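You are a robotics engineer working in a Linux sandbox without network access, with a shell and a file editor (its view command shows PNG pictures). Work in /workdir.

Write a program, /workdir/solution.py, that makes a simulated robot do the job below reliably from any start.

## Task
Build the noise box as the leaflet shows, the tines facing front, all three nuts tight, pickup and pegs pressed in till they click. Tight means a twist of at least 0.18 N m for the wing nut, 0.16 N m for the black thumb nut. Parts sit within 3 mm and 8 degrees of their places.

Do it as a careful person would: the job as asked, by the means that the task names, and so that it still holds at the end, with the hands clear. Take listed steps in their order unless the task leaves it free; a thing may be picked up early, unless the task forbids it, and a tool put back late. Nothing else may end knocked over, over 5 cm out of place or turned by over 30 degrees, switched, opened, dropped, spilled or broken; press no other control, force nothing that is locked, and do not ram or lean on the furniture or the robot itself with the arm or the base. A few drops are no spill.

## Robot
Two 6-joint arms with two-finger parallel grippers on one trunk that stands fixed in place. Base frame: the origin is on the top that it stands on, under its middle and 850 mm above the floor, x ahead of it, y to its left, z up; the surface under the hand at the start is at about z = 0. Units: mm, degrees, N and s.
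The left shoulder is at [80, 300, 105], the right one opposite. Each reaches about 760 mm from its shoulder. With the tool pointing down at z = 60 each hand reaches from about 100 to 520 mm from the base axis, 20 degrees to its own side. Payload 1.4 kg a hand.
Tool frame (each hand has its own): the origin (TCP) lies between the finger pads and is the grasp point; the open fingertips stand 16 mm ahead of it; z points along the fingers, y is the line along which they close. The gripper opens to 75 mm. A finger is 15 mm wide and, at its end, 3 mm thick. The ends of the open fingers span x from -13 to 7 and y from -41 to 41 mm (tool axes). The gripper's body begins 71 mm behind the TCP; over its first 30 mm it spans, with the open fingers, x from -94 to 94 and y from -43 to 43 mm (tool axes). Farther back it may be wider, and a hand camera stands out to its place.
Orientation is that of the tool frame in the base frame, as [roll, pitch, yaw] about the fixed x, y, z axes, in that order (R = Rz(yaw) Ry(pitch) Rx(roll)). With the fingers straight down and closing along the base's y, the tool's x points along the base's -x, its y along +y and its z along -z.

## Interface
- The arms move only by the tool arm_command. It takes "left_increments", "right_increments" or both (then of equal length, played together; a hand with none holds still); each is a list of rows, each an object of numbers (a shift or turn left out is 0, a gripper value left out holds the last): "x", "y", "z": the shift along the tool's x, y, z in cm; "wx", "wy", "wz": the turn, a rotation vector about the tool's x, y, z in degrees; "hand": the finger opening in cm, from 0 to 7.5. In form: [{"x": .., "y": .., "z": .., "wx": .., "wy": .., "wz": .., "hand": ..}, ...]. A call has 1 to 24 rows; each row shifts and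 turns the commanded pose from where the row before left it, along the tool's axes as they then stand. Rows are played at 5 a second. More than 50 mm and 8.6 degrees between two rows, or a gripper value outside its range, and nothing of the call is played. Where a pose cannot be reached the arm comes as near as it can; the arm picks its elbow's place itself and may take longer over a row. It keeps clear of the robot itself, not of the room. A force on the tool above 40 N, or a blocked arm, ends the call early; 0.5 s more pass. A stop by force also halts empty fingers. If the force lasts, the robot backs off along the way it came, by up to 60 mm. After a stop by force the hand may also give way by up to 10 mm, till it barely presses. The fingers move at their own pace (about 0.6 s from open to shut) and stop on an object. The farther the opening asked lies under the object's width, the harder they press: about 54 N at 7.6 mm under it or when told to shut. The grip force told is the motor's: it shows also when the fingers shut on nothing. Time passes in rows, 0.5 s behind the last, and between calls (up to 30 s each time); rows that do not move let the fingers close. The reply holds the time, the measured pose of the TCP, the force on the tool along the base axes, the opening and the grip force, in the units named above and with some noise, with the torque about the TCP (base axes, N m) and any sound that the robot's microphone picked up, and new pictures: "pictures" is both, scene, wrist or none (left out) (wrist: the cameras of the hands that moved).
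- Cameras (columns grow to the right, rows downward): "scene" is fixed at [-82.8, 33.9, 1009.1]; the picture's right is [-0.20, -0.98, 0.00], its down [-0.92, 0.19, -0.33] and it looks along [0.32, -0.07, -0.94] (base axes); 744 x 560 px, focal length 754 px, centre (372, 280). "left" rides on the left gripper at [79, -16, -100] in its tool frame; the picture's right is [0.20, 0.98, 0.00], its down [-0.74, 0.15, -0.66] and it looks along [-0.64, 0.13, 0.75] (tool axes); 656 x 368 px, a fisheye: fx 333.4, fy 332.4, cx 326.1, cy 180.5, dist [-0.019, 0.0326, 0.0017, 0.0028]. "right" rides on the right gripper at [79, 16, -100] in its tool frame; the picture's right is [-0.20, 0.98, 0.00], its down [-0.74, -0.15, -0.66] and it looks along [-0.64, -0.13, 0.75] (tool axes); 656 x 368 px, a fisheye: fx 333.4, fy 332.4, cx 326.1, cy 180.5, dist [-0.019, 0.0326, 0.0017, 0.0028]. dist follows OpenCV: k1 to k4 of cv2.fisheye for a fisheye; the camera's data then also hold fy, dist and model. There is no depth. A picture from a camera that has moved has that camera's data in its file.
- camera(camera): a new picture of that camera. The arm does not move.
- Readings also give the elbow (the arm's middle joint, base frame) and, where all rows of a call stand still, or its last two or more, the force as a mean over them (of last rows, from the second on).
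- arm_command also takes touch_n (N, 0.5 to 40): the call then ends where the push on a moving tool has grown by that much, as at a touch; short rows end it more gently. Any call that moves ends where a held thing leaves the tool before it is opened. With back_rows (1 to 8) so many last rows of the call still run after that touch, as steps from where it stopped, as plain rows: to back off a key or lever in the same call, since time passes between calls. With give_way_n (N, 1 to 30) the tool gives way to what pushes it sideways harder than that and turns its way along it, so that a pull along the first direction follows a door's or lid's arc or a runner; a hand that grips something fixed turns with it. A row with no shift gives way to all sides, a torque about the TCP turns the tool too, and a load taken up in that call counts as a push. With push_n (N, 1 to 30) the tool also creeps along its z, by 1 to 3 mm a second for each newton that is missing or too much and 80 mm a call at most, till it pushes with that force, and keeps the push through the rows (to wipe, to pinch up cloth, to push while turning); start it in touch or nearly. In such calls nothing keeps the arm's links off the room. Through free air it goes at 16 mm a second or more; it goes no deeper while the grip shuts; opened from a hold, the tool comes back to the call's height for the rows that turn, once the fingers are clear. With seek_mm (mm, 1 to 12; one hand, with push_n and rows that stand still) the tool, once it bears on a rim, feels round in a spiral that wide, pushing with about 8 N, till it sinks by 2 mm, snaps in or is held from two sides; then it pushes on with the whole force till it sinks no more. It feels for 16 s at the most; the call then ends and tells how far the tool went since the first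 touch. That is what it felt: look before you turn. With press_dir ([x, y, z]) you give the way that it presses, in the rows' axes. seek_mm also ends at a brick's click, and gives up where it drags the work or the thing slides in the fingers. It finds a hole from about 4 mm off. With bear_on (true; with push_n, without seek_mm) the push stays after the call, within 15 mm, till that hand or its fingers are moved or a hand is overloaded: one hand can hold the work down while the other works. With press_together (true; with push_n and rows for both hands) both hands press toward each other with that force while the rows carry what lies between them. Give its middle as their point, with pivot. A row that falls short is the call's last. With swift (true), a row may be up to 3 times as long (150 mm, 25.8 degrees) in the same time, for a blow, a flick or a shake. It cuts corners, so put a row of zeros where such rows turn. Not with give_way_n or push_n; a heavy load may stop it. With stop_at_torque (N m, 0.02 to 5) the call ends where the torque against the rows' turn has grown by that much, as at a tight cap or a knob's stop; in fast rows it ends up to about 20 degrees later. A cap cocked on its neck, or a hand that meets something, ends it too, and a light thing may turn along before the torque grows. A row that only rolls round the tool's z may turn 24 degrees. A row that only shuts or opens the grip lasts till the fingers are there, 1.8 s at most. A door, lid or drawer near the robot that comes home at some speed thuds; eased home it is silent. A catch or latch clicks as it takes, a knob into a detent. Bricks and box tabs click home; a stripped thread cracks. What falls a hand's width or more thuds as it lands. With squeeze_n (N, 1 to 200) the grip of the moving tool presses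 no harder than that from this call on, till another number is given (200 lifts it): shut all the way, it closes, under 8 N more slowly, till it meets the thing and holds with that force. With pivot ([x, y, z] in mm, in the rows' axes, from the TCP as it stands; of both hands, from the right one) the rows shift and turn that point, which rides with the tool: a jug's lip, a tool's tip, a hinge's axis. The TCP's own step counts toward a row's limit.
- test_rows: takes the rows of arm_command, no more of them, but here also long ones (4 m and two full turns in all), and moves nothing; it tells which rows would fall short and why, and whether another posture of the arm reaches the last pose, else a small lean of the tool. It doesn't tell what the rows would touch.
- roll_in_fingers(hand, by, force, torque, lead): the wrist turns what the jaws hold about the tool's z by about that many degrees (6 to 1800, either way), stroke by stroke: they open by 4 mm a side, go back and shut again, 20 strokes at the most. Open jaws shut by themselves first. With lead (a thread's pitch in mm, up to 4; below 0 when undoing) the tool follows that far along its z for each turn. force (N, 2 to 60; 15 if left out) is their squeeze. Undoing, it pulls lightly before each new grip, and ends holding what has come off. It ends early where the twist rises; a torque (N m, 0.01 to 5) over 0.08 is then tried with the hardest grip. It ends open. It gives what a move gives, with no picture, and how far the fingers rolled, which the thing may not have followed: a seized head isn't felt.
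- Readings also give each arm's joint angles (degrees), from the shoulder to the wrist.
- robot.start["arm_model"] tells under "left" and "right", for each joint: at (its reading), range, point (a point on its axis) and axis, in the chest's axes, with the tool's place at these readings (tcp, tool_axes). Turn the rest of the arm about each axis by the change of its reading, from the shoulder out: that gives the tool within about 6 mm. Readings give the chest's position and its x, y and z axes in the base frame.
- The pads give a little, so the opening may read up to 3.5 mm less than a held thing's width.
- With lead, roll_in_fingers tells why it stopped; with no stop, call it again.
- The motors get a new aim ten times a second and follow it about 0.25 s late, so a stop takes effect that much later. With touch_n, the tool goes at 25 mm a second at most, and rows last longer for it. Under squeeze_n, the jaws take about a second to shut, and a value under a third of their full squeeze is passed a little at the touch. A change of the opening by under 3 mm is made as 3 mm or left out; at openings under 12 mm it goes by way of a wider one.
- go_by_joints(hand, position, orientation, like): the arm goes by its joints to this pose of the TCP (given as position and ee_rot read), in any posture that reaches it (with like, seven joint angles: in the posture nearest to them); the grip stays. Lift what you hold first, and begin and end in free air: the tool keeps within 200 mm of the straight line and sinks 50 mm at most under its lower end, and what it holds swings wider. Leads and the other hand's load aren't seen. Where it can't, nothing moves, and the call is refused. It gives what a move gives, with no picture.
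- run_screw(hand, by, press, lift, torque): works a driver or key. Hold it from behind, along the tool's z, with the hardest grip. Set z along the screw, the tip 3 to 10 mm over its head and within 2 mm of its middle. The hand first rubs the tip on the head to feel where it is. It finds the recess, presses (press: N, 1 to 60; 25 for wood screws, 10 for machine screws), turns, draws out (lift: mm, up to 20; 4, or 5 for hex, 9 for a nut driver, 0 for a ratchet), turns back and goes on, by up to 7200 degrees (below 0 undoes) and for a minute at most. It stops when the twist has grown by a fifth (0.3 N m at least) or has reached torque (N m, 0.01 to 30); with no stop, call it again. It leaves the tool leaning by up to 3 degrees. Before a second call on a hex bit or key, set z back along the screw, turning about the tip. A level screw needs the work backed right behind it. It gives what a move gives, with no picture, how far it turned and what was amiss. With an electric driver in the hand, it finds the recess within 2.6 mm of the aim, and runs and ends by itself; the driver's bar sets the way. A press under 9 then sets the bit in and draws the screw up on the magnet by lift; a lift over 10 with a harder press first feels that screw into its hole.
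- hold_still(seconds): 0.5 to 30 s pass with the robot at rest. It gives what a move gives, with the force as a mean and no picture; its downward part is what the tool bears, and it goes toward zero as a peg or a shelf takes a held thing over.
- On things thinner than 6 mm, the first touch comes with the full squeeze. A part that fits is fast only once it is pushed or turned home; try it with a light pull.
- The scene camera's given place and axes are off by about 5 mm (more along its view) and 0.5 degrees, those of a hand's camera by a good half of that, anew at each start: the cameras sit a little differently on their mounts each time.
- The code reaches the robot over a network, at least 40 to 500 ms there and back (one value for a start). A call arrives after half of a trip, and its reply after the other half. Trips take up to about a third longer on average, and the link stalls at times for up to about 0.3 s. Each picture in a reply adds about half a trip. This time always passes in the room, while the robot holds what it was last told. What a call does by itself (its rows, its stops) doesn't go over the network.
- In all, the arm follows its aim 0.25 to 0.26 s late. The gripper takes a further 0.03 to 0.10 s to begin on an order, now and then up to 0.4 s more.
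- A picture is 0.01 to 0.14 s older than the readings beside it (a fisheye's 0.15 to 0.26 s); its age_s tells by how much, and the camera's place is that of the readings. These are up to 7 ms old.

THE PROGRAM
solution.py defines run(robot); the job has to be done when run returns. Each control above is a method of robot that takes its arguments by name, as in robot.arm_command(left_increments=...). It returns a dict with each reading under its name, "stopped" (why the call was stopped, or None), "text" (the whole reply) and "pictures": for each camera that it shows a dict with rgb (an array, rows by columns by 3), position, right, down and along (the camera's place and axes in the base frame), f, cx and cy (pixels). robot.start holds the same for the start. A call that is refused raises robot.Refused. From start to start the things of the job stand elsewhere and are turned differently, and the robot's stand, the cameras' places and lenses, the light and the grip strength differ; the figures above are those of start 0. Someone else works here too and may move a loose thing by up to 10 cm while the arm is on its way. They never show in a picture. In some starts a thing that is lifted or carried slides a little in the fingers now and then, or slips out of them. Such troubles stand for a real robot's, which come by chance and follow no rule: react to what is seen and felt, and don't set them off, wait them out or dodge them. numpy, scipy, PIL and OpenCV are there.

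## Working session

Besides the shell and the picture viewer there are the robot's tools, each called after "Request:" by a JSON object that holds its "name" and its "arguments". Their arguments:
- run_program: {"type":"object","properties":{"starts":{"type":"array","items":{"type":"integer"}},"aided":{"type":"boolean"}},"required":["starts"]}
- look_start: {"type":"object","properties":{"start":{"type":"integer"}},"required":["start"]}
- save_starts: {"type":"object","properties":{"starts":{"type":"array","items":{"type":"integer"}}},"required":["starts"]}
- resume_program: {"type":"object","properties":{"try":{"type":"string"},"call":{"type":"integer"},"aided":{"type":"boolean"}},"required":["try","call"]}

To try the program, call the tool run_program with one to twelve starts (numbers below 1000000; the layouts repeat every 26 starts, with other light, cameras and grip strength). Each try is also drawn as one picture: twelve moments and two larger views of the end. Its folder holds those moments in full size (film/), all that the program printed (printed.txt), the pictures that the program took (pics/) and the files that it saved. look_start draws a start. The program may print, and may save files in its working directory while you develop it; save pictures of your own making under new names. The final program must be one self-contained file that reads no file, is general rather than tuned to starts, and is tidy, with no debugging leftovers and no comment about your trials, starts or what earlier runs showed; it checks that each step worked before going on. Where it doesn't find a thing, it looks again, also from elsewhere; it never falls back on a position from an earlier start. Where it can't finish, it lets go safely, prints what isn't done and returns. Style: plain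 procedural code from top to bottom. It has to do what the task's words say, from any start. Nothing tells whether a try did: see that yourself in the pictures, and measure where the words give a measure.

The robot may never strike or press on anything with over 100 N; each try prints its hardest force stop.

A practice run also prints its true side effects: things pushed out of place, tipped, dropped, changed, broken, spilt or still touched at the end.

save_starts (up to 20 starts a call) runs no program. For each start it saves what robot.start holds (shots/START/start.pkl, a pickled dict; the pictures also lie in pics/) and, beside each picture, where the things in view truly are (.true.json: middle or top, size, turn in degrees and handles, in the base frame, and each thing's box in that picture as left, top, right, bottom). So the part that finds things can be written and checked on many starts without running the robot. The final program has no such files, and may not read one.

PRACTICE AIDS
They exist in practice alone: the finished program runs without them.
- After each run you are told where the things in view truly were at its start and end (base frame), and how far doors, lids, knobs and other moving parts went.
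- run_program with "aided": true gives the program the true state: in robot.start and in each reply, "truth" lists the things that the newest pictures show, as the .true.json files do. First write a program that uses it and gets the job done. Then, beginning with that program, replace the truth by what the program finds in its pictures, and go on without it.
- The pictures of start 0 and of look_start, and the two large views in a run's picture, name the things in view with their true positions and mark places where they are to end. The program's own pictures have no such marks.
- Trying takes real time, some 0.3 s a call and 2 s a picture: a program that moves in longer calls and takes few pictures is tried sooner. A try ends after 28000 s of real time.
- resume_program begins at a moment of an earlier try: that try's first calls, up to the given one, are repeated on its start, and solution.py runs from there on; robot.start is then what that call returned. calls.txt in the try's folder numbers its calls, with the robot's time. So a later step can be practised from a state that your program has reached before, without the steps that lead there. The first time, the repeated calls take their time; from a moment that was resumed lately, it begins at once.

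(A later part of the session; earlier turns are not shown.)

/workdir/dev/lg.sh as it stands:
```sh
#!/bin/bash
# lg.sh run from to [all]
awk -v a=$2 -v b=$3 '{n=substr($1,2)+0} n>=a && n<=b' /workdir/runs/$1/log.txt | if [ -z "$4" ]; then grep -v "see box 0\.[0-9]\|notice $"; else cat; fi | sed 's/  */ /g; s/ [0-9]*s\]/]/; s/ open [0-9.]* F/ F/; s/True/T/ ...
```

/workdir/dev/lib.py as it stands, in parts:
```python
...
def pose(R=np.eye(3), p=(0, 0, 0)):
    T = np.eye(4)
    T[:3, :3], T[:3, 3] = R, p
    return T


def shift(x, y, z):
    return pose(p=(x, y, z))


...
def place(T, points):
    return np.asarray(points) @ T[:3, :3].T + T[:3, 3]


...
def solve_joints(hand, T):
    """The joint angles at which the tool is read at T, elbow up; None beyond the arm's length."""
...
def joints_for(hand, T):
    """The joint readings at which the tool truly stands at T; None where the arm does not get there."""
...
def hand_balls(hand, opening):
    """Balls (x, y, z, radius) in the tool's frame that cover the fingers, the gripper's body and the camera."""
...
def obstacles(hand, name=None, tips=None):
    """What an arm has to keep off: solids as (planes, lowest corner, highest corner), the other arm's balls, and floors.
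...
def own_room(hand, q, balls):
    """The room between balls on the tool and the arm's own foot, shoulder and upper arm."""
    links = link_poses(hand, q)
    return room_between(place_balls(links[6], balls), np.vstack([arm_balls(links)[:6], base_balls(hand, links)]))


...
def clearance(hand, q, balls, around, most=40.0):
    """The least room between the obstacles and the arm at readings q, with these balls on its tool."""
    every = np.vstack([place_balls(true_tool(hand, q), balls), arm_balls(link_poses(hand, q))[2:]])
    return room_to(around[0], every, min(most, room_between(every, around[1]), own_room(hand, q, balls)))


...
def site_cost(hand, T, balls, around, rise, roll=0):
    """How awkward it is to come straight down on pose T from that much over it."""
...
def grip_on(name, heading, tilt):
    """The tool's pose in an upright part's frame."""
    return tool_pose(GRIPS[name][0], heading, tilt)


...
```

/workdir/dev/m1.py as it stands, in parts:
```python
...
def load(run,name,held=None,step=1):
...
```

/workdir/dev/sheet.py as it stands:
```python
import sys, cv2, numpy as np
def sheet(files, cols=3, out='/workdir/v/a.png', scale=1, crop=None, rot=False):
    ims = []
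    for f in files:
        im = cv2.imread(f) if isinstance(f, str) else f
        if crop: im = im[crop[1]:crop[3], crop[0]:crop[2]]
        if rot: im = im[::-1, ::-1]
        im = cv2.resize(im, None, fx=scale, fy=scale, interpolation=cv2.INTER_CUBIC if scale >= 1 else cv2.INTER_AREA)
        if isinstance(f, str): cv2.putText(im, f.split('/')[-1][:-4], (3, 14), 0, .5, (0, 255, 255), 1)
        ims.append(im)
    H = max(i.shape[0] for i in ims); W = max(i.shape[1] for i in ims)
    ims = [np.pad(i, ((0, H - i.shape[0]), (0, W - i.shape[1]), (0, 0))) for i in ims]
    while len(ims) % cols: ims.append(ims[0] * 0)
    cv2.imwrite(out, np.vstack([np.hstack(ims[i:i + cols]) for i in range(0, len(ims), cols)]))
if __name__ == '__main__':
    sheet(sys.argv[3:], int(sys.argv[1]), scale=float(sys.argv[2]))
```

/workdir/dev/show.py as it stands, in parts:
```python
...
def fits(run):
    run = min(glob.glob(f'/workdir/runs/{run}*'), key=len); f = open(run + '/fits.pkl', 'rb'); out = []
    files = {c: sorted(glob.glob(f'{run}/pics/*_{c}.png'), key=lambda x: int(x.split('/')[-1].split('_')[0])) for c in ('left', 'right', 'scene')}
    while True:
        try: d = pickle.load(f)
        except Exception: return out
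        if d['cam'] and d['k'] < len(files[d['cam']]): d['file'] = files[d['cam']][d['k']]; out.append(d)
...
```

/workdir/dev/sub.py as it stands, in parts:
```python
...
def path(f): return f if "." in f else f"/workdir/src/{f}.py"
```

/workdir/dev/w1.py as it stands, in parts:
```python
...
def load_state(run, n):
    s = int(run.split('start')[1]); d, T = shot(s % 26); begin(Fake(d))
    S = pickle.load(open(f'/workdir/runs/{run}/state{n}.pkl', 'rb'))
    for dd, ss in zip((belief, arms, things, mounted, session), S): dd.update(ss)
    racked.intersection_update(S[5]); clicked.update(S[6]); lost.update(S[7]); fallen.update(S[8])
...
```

```bash
cd /workdir/dev; ./lg.sh 036_start156 840 935 | grep -v "settle" | head -70
```

```text
[840] mounted short spring T 0.64/1.07 63 z 1.2 yaw -16
[840] STATE 840 before long spring
[840] PLAN long spring ('left', 'tilt 24')
[844] travel left T [241.7 241.4 140.2]
[845] see box 1.0 0.97/1.86 61 [0.1 -2.0 -0.7 -0.3 -0.1 0.1]
[845] see long spring 0.9 0.85/0.86 74 [-0.1 1.6 -0.4 -0.1 -0.1 0]
[847] see long spring 0.8 0.78/1.40 104 [0.3 2.0 -1.5 0.1 0 0]
[848] glide T [0.4 -0.1 -0.2 0 0 -0.3]
[849] see long spring 0.8 0.84/1.54 140 [0.3 0 -0.2 -0.1 0 0]
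[851] see long spring 0.9 0.86/1.50 142 [0.3 1.4 -0.7 -0.1 -0.1 0]
[853] load T 0.72/1.37 84 [0.4 0.7 0 0.5 -0.3 0] rel [-366.1 -26.0 -24.8 0.6 0.1 23.0] F [0.1 0 -0.7]
[854] glide T [2.0 -0.8 -0.4 -0.1 -0.1 0.1]
[855] load T 0.81/1.42 74 [0.1 0.3 0.1 0.2 -0.1 0] rel [-366.9 -27.8 -0.3 0.8 0.2 22.9] F [-0.5 0.2 -0.3]
[855] turn 0
[856] travel left T [250.4 -119.8 111.6]
[857] see box 1.0 0.99/1.99 148 [-0.7 0.8 -0.4 0.2 0.1 0.3]
[857] load T 0.78/1.27 88 [-0.1 -0.1 0 -0.1 0.1 0] rel [-1.4 -5.0 20.9 -0.7 0.4 -0.7] F [0 0.2 -0.8]
[859] load T 0.75/1.30 89 [0 -0.1 0 -0.1 0 0] rel [1.3 -0.1 21.5 0.2 -1.0 4.8] F [0.3 0.4 -0.1]
[864] see box 1.0 0.97/1.97 162 [0.6 -0.3 -0.3 0.1 0.1 0]
[864] load T 0.77/1.26 88 [-0.1 0 0 0 0.1 0] rel [0.4 0.6 15.6 0.3 -0.2 5.1] F [-1.2 2.3 -0.7]
[865] dip 13.6 T
[866] see box 1.0 0.97/1.97 147 [-0.5 -0.3 -0.8 0.1 0.2 0]
[866] load T 0.71/1.15 74 [0 -0.1 0 -0.1 0 0] rel [-0.1 0.6 8.1 -0.1 0.7 5.2] F [-1.6 2.5 2.9]
[867] bear 9 T [-0.7 -0.1 -4.5 0 0.5 -0.6] F [-1.4 -1.1 2.8]
[868] see box 1.0 0.97/1.97 137 [0.1 0.2 -0.1 0.2 0 0.2]
[868] load False 0.48/0.48 31 [0 0 0 0 0 0] SLID 0.74/0.74 20 [-3.7 -14.6 2.8 -22.6 5.8 0] rel [0 0.3 4.4 0.5 0 0.5] F [-1.4 -1.1 2.8]
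[868] TROUBLE the long spring is not seen in the fingers
[871] bear 12 T [-0.2 0 -4.1 0 0.5 -0.4] F [-0.8 -1.0 3.3]
[872] see box 1.0 0.98/1.98 135 [0.1 -0.2 -0.1 0.2 0.1 0]
[872] load T 0.84/0.84 26 [0 0.1 0 0.1 0 0] rel [0 0.5 4.2 0.5 0 0.5] F [-0.8 -1.0 3.3]
[873] SOUND heard: snap F [-0.7 -0.7 0] [0.2 0.6 -1.8]
[873] bear 20 T [-0.4 0.3 -0.4 -0.1 0.5 -0.4] F [-0.7 -0.7 0]
[874] see box 1.0 0.97/1.97 124 [0.4 -0.1 -0.1 0.2 0.1 0.1]
[874] load False 0.45/0.45 13 [0 0 0 0.1 0 0] SLID 0.42/0.42 17 [-0.5 -1.9 -7.1 -16.0 4.3 0] rel [0 0.4 0.4 0.4 0.1 0.4] F [-0.7 -0.7 0]
[874] TROUBLE the long spring is not seen in the fingers
[878] travel left T [286.1 300.5 351.6]
[881] travel right T [243.7 -131.4 130.4]
[883] mounted long spring T 0.75/1.31 88 z -1.7 yaw 0
[883] PLAN long spring ('right', 'tilt 8')
[886] travel right T [259.6 -123.2 164.0]
[887] see box 1.0 1.00/1.94 162 [-0.3 0.8 -0.3 0.1 -0.1 -0.2]
[887] notice leaflet [451.3 25.1 0] t0 h179 moved 8
[887] see long spring 0.8 0.76/1.24 77 [-0.3 -0.1 0.3 0.3 0 0]
[889] see box 1.0 0.97/1.85 186 [-0.3 -0.1 -0.3 -0.1 -0.1 0]
[889] see long spring 0.8 0.77/1.28 96 [1.2 0.2 2.4 0.3 -0.2 0]
[890] glide T [-0.4 -1.2 -0.4 -0.3 0 -0.1]
[891] see box 1.0 0.97/1.43 374 [-0.4 -0.1 -0.1 0 -0.1 0]
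[891] see long spring 0.8 0.80/1.32 132 [-1.5 0.4 -1.4 0.3 -0.1 0]
[893] see box 1.0 0.97/1.45 393 [-0.4 0 0 -0.1 0 0]
[893] see long spring 0.8 0.77/1.28 127 [-0.5 0.3 -0.7 0.3 -0.1 0]
[895] see box 1.0 0.96/1.41 362 [-0.3 0 0 0 0 0]
[895] load T 0.78/1.28 90 [-0.1 0.3 -0.1 0.6 0.3 0] rel [-1.7 0.3 -1.6 0.2 0.3 0.2] F [-0.7 0.2 0.8]
[896] glide T [2.6 -0.3 8.9 0.1 -1.0 -0.1]
[897] load T 0.79/1.27 95 [0 0 0 0 0 0] rel [-1.7 -3.4 14.1 -0.7 0.1 0.3] F [-1.1 -1.5 -8.0]
[897] turn 0
[898] travel right T [257.5 -122.5 105.4]
[899] load T 0.80/1.28 96 [0 0 0 0 0 0] rel [-2.0 -3.2 15.2 -0.7 0.1 0.3] F [-1.0 -0.3 -7.2]
[899] TROUBLE the box is not seen
[902] glide T [1.3 0.4 7.0 0.2 -0.5 0]
[903] load T 0.83/1.30 100 [0 0 0 0 0.1 0] rel [-1.8 -5.3 16.0 -1.2 0.1 0.3] F [-0.5 -0.4 -6.5]
[903] turn 285
[904] SOUND heard: pop F [-0.7 -1.0 0.5] [1.3 1.7 -0.7]
[904] travel right T [257.8 -120.2 110.0]
[905] load T 0.75/1.27 89 [0.2 0 0 -0.1 -0.2 0] rel [-9.4 -9.4 19.6 0.1 -1.0 4.0] F [1.3 1.7 -0.7]
[908] see box 1.0 0.97/1.95 174 [-0.3 0 -0.1 -0.1 0.1 0.1]
[908] load T 0.76/1.12 88 [0.1 0 0 0 -0.1 0] rel [-0.5 -0.6 19.3 0 0.4 1.6] F [0.8 -0.2 0.4]
[912] see box 1.0 0.97/1.97 176 [0.2 0.2 -0.3 0 0.1 0]
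[912] load T 0.82/1.16 94 [0 0 0 0 0 0] rel [-0.7 -0.9 15.8 0.5 -0.1 -1.3] F [0.8 0.5 -0.3]
[913] dip 13.8 T
[914] load T 0.80/1.13 92 [-0.1 -0.1 0 -0.1 0.1 0] rel [0.4 -0.3 9.5 1.4 -1.8 -1.3] F [-0.6 -0.8 9.2]
```

```bash
cd /workdir/dev; OMP_NUM_THREADS=1 python3 show.py 036_start156 4 320 866 868 868r 874
```

```text
(no output)
```

View /workdir/v/a.png

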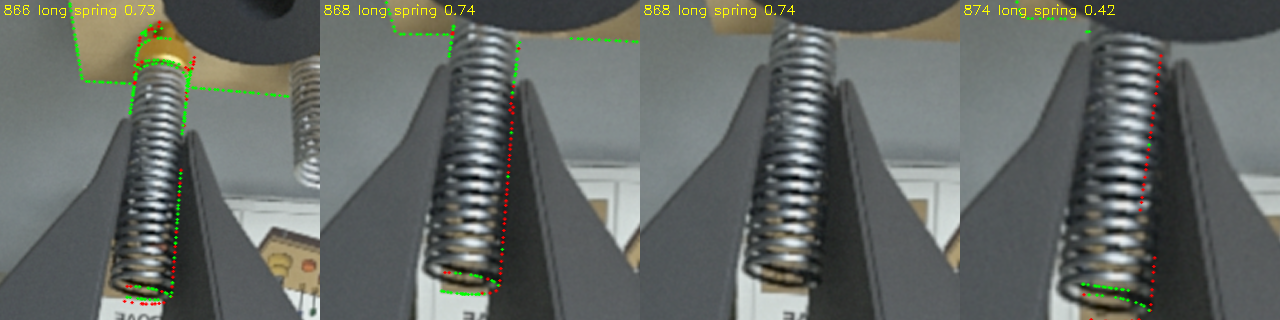

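```bash
cd /workdir/dev; cat > s12.py <<'EOF'
import glob,pickle,numpy as np,collections
from scipy.linalg import eigh
def normals(p):
    # tangent from nearest neighbour (the log has no normals)
    from scipy.spatial.distance import cdist
    D=cdist(p,p); np.fill_diagonal(D,1e9); k=np.argsort(D,1)[:,:4]
    out=[]
    for i in range(len(p)):
        q=p[np.r_[i,k[i]]]; q=q-q.mean(0); out.append(np.linalg.svd(q,full_matrices=False)[2][1])
    return np.array(out)
S=collections.defaultdict(list)
for f in sorted(glob.glob('/workdir/runs/03[56]_*/fits.pkl')):
    g=open(f,'rb'); last=None
    while True:
        try: d=pickle.load(g)
        except Exception: break
        if d['quiet'] or d['name'] in('box','fingers') or d['found'] is None or len(d['pixels'])<20 or d['share']<0.45: continue
        key=(d['n'],d['name'])
        if key==last: continue
        last=key
        if d['held'] and d['n']%3: continue
        n=normals(d['pixels']); A=n.T@n; B=n[d['found']].T@n[d['found']]
        S[d['name'],d['held']].append((eigh(B,A+1e-6*np.eye(2))[0][0],d['share'],f.split('/')[3][9:],d['n']))
for k,v in sorted(S.items()):
    v.sort(); a=np.array([x[0] for x in v])
    print(k,len(v),np.percentile(a,[2,10,50]).round(2),' '.join('%.2f/%.2f@%s:%d'%x for x in v[:4]))
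EOF
OMP_NUM_THREADS=1 python3 s12.py
```

```text
('black sleeve', False) 71 [0.6  0.66 0.81] 0.42/0.51@145:514 0.60/0.70@155:523 0.60/0.64@147:488 0.65/0.68@147:484
('black sleeve', True) 70 [0.47 0.52 0.63] 0.47/0.55@147:1068 0.47/0.55@147:1077 0.47/0.56@147:1017 0.49/0.57@147:1050
('blue peg', False) 65 [0.67 0.71 0.82] 0.64/0.67@145:873 0.67/0.73@155:878 0.69/0.74@145:877 0.70/0.77@154:892
('blue peg', True) 34 [0.58 0.67 0.8 ] 0.51/0.62@155:888 0.61/0.68@150:915 0.66/0.70@148:819 0.66/0.73@145:879
('bridge', False) 110 [0.07 0.25 0.81] 0.03/0.51@158:36 0.04/0.48@147:36 0.06/0.50@158:41 0.11/0.51@158:46
('bridge', True) 57 [0.12 0.28 0.7 ] 0.08/0.47@158:48 0.12/0.54@158:63 0.13/0.55@158:57 0.24/0.61@158:141
('comb', False) 93 [0.27 0.36 0.88] 0.25/0.63@156:143 0.26/0.65@156:147 0.27/0.65@156:141 0.30/0.70@156:139
('comb', True) 33 [0.4  0.82 0.88] 0.40/0.71@156:177 0.41/0.72@156:186 0.75/0.77@159:117 0.82/0.82@145:99
('green peg', False) 66 [0.73 0.76 0.86] 0.72/0.75@145:867 0.73/0.80@151:789 0.73/0.79@149:770 0.74/0.83@155:874
('green peg', True) 34 [0.67 0.69 0.82] 0.66/0.69@145:858 0.67/0.71@156:762 0.68/0.74@154:879 0.69/0.74@154:873
('large bell', False) 69 [0.76 0.81 0.9 ] 0.73/0.82@149:493 0.76/0.77@155:558 0.76/0.78@151:500 0.77/0.87@146:535
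('large bell', True) 33 [0.69 0.76 0.83] 0.69/0.79@150:606 0.70/0.73@147:1341 0.75/0.84@151:495 0.76/0.80@148:501
('left wing nut', False) 223 [0.45 0.59 0.69] 0.30/0.46@150:298 0.37/0.47@144:279 0.39/0.46@151:258 0.41/0.46@147:282
('left wing nut', True) 44 [0.51 0.58 0.67] 0.51/0.60@152:126 0.52/0.60@154:177 0.55/0.63@152:132 0.56/0.62@149:126
('long spring', False) 71 [0.49 0.56 0.67] 0.43/0.66@156:933 0.48/0.77@153:913 0.50/0.75@144:952 0.52/0.67@150:970
('long spring', True) 46 [0.47 0.52 0.68] 0.45/0.59@151:894 0.47/0.66@150:981 0.48/0.62@145:948 0.48/0.54@149:864
('pickup', False) 71 [0.64 0.74 0.81] 0.57/0.63@156:341 0.60/0.68@156:344 0.70/0.80@151:414 0.72/0.83@152:475
('pickup', True) 39 [0.65 0.73 0.81] 0.63/0.81@151:429 0.66/0.80@148:438 0.69/0.84@145:474 0.72/0.85@152:477
('red peg', False) 68 [0.68 0.74 0.86] 0.64/0.71@147:1597 0.67/0.77@154:792 0.68/0.74@145:776 0.74/0.79@147:1593
('red peg', True) 32 [0.64 0.73 0.81] 0.61/0.70@145:789 0.67/0.76@152:771 0.71/0.76@151:744 0.73/0.77@145:798
('right wing nut', False) 211 [0.39 0.61 0.7 ] 0.33/0.46@146:438 0.37/0.46@149:401 0.38/0.47@147:446 0.38/0.46@151:406
('right wing nut', True) 42 [0.56 0.61 0.7 ] 0.51/0.55@151:279 0.57/0.64@153:258 0.57/0.63@151:285 0.57/0.62@156:270
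('short spring', False) 65 [0.47 0.52 0.66] 0.46/0.57@145:925 0.46/0.58@152:885 0.48/0.65@150:961 0.51/0.66@152:913
('short spring', True) 38 [0.51 0.52 0.66] 0.50/0.63@150:948 0.51/0.60@149:837 0.51/0.56@145:918 0.51/0.68@150:954
('small bell', False) 67 [0.73 0.79 0.94] 0.67/0.75@155:616 0.73/0.79@147:1424 0.74/0.83@153:586 0.74/0.85@149:552
('small bell', True) 33 [0.7  0.77 0.87] 0.67/0.74@154:630 0.73/0.76@151:561 0.77/0.80@154:618 0.77/0.80@145:603
('thumb nut', False) 213 [0.69 0.76 0.86] 0.59/0.74@145:623 0.62/0.73@145:621 0.66/0.76@147:1559 0.68/0.78@145:771
('thumb nut', True) 46 [0.64 0.69 0.82] 0.64/0.75@151:582 0.64/0.69@151:588 0.67/0.76@148:600 0.68/0.78@148:591
('white sleeve', False) 69 [0.54 0.68 0.78] 0.46/0.53@146:566 0.52/0.59@152:583 0.59/0.64@154:597 0.63/0.70@148:538
('white sleeve', True) 35 [0.49 0.61 0.72] 0.41/0.51@155:573 0.52/0.72@155:576 0.56/0.70@145:558 0.60/0.67@147:1374
('yellow peg', False) 65 [0.68 0.73 0.84] 0.63/0.71@147:1629 0.67/0.72@154:834 0.69/0.78@145:813 0.69/0.81@155:820
('yellow peg', True) 32 [0.68 0.72 0.78] 0.68/0.77@145:822 0.69/0.76@149:747 0.71/0.78@150:861 0.71/0.79@148:759
```

```bash
cd /workdir/dev; ls ../runs/036_start158/*.pkl; cat > w9.py <<'EOF'
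from w1 import *
load_state('036_start158', 32); name='bridge'
things[name]=pose(rz(0),(181,-359,0)); print({k:v[:2,3].round() for k,v in things.items() if k not in racked})
hand='right'; around=obstacles(hand,name,place(things[name],GRIPS[name][0])); wide=hand_balls(hand,42)
for h in (0,180):
  for dx in (-30,0,30):
    out=[]
    for tilt in range(-48,49,8):
        T=things[name]@shift(dx,0,0)@grip_on(name,h,tilt); path=[joints_for(hand,shift(0,0,z)@T) for z in (-4,0,12,25)]
        if any(q is None for q in path): out.append('%d:--'%tilt); continue
        out.append('%d:own%.0f all%.0f c%.0f'%(tilt,min(own_room(hand,q,wide) for q in path[1:]),min(clearance(hand,q,wide,around) for q in path[1:]),site_cost(hand,T,wide,around,25)))
    print(h,dx,' '.join(out))
T=things[name]@grip_on(name,0,-24); print(solve_joints(hand,T)); T=things[name]@grip_on(name,0,-40); print(solve_joints(hand,T))
EOF
OMP_NUM_THREADS=1 python3 w9.py
```

```text
../runs/036_start158/fits.pkl
../runs/036_start158/rec.pkl
../runs/036_start158/state32.pkl
{'leaflet': array([ 528., -144.]), 'stand': array([361., 230.]), 'bridge': array([ 181., -359.]), 'comb': array([459.,  58.]), 'left wing nut': array([ 398., -108.]), 'pickup': array([ 422., -175.]), 'small bell': array([ 366., -285.]), 'thumb nut': array([ 454., -114.]), 'right wing nut': array([433., -51.]), 'black sleeve': array([137., -86.]), 'large bell': array([ 171., -261.]), 'white sleeve': array([ 235., -261.])}
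0 -30 -48:own16 all16 cinf -40:own14 all14 c12 -32:own4 all4 c34 -24:own-7 all-7 cinf -16:own-16 all-16 cinf -8:own-22 all-22 cinf 0:own-29 all-29 cinf 8:own-28 all-28 cinf 16:own-25 all-25 cinf 24:own-29 all-29 cinf 32:own-31 all-31 cinf 40:own-36 all-36 cinf 48:own-35 all-35 cinf
0 0 -48:own35 all22 cinf -40:own30 all22 c9 -32:own27 all22 c8 -24:own17 all17 c9 -16:own6 all6 c27 -8:own-5 all-5 cinf 0:own-21 all-21 cinf 8:own-32 all-32 cinf 16:own-35 all-35 cinf 24:own-34 all-34 cinf 32:own-34 all-34 cinf 40:own-38 all-38 cinf 48:own-39 all-39 cinf
0 30 -48:-- -40:own48 all16 c12 -32:own44 all22 c8 -24:own41 all22 c8 -16:own29 all22 c8 -8:own19 all19 c8 0:own2 all2 c66 8:own-13 all-13 cinf 16:own-23 all-23 cinf 24:own-30 all-30 cinf 32:own-32 all-32 cinf 40:own-36 all-36 cinf 48:own-35 all-35 cinf
180 -30 -48:own-38 all-38 cinf -40:own-36 all-36 cinf -32:own-44 all-44 cinf -24:own-54 all-54 cinf -16:own-52 all-52 cinf -8:own-52 all-52 cinf 0:-- 8:-- 16:-- 24:-- 32:-- 40:-- 48:--
180 0 -48:own-43 all-43 cinf -40:own-40 all-40 cinf -32:own-38 all-38 cinf -24:own-47 all-47 cinf -16:-- -8:-- 0:-- 8:-- 16:-- 24:-- 32:-- 40:-- 48:--
180 30 -48:-- -40:-- -32:own-32 all-32 cinf -24:-- -16:-- -8:-- 0:-- 8:-- 16:-- 24:-- 32:-- 40:-- 48:--
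[-14.02   9.91 128.55  64.9   95.66 -12.85]
[-12.21  26.24 118.96  74.16  97.82  -9.41]
```

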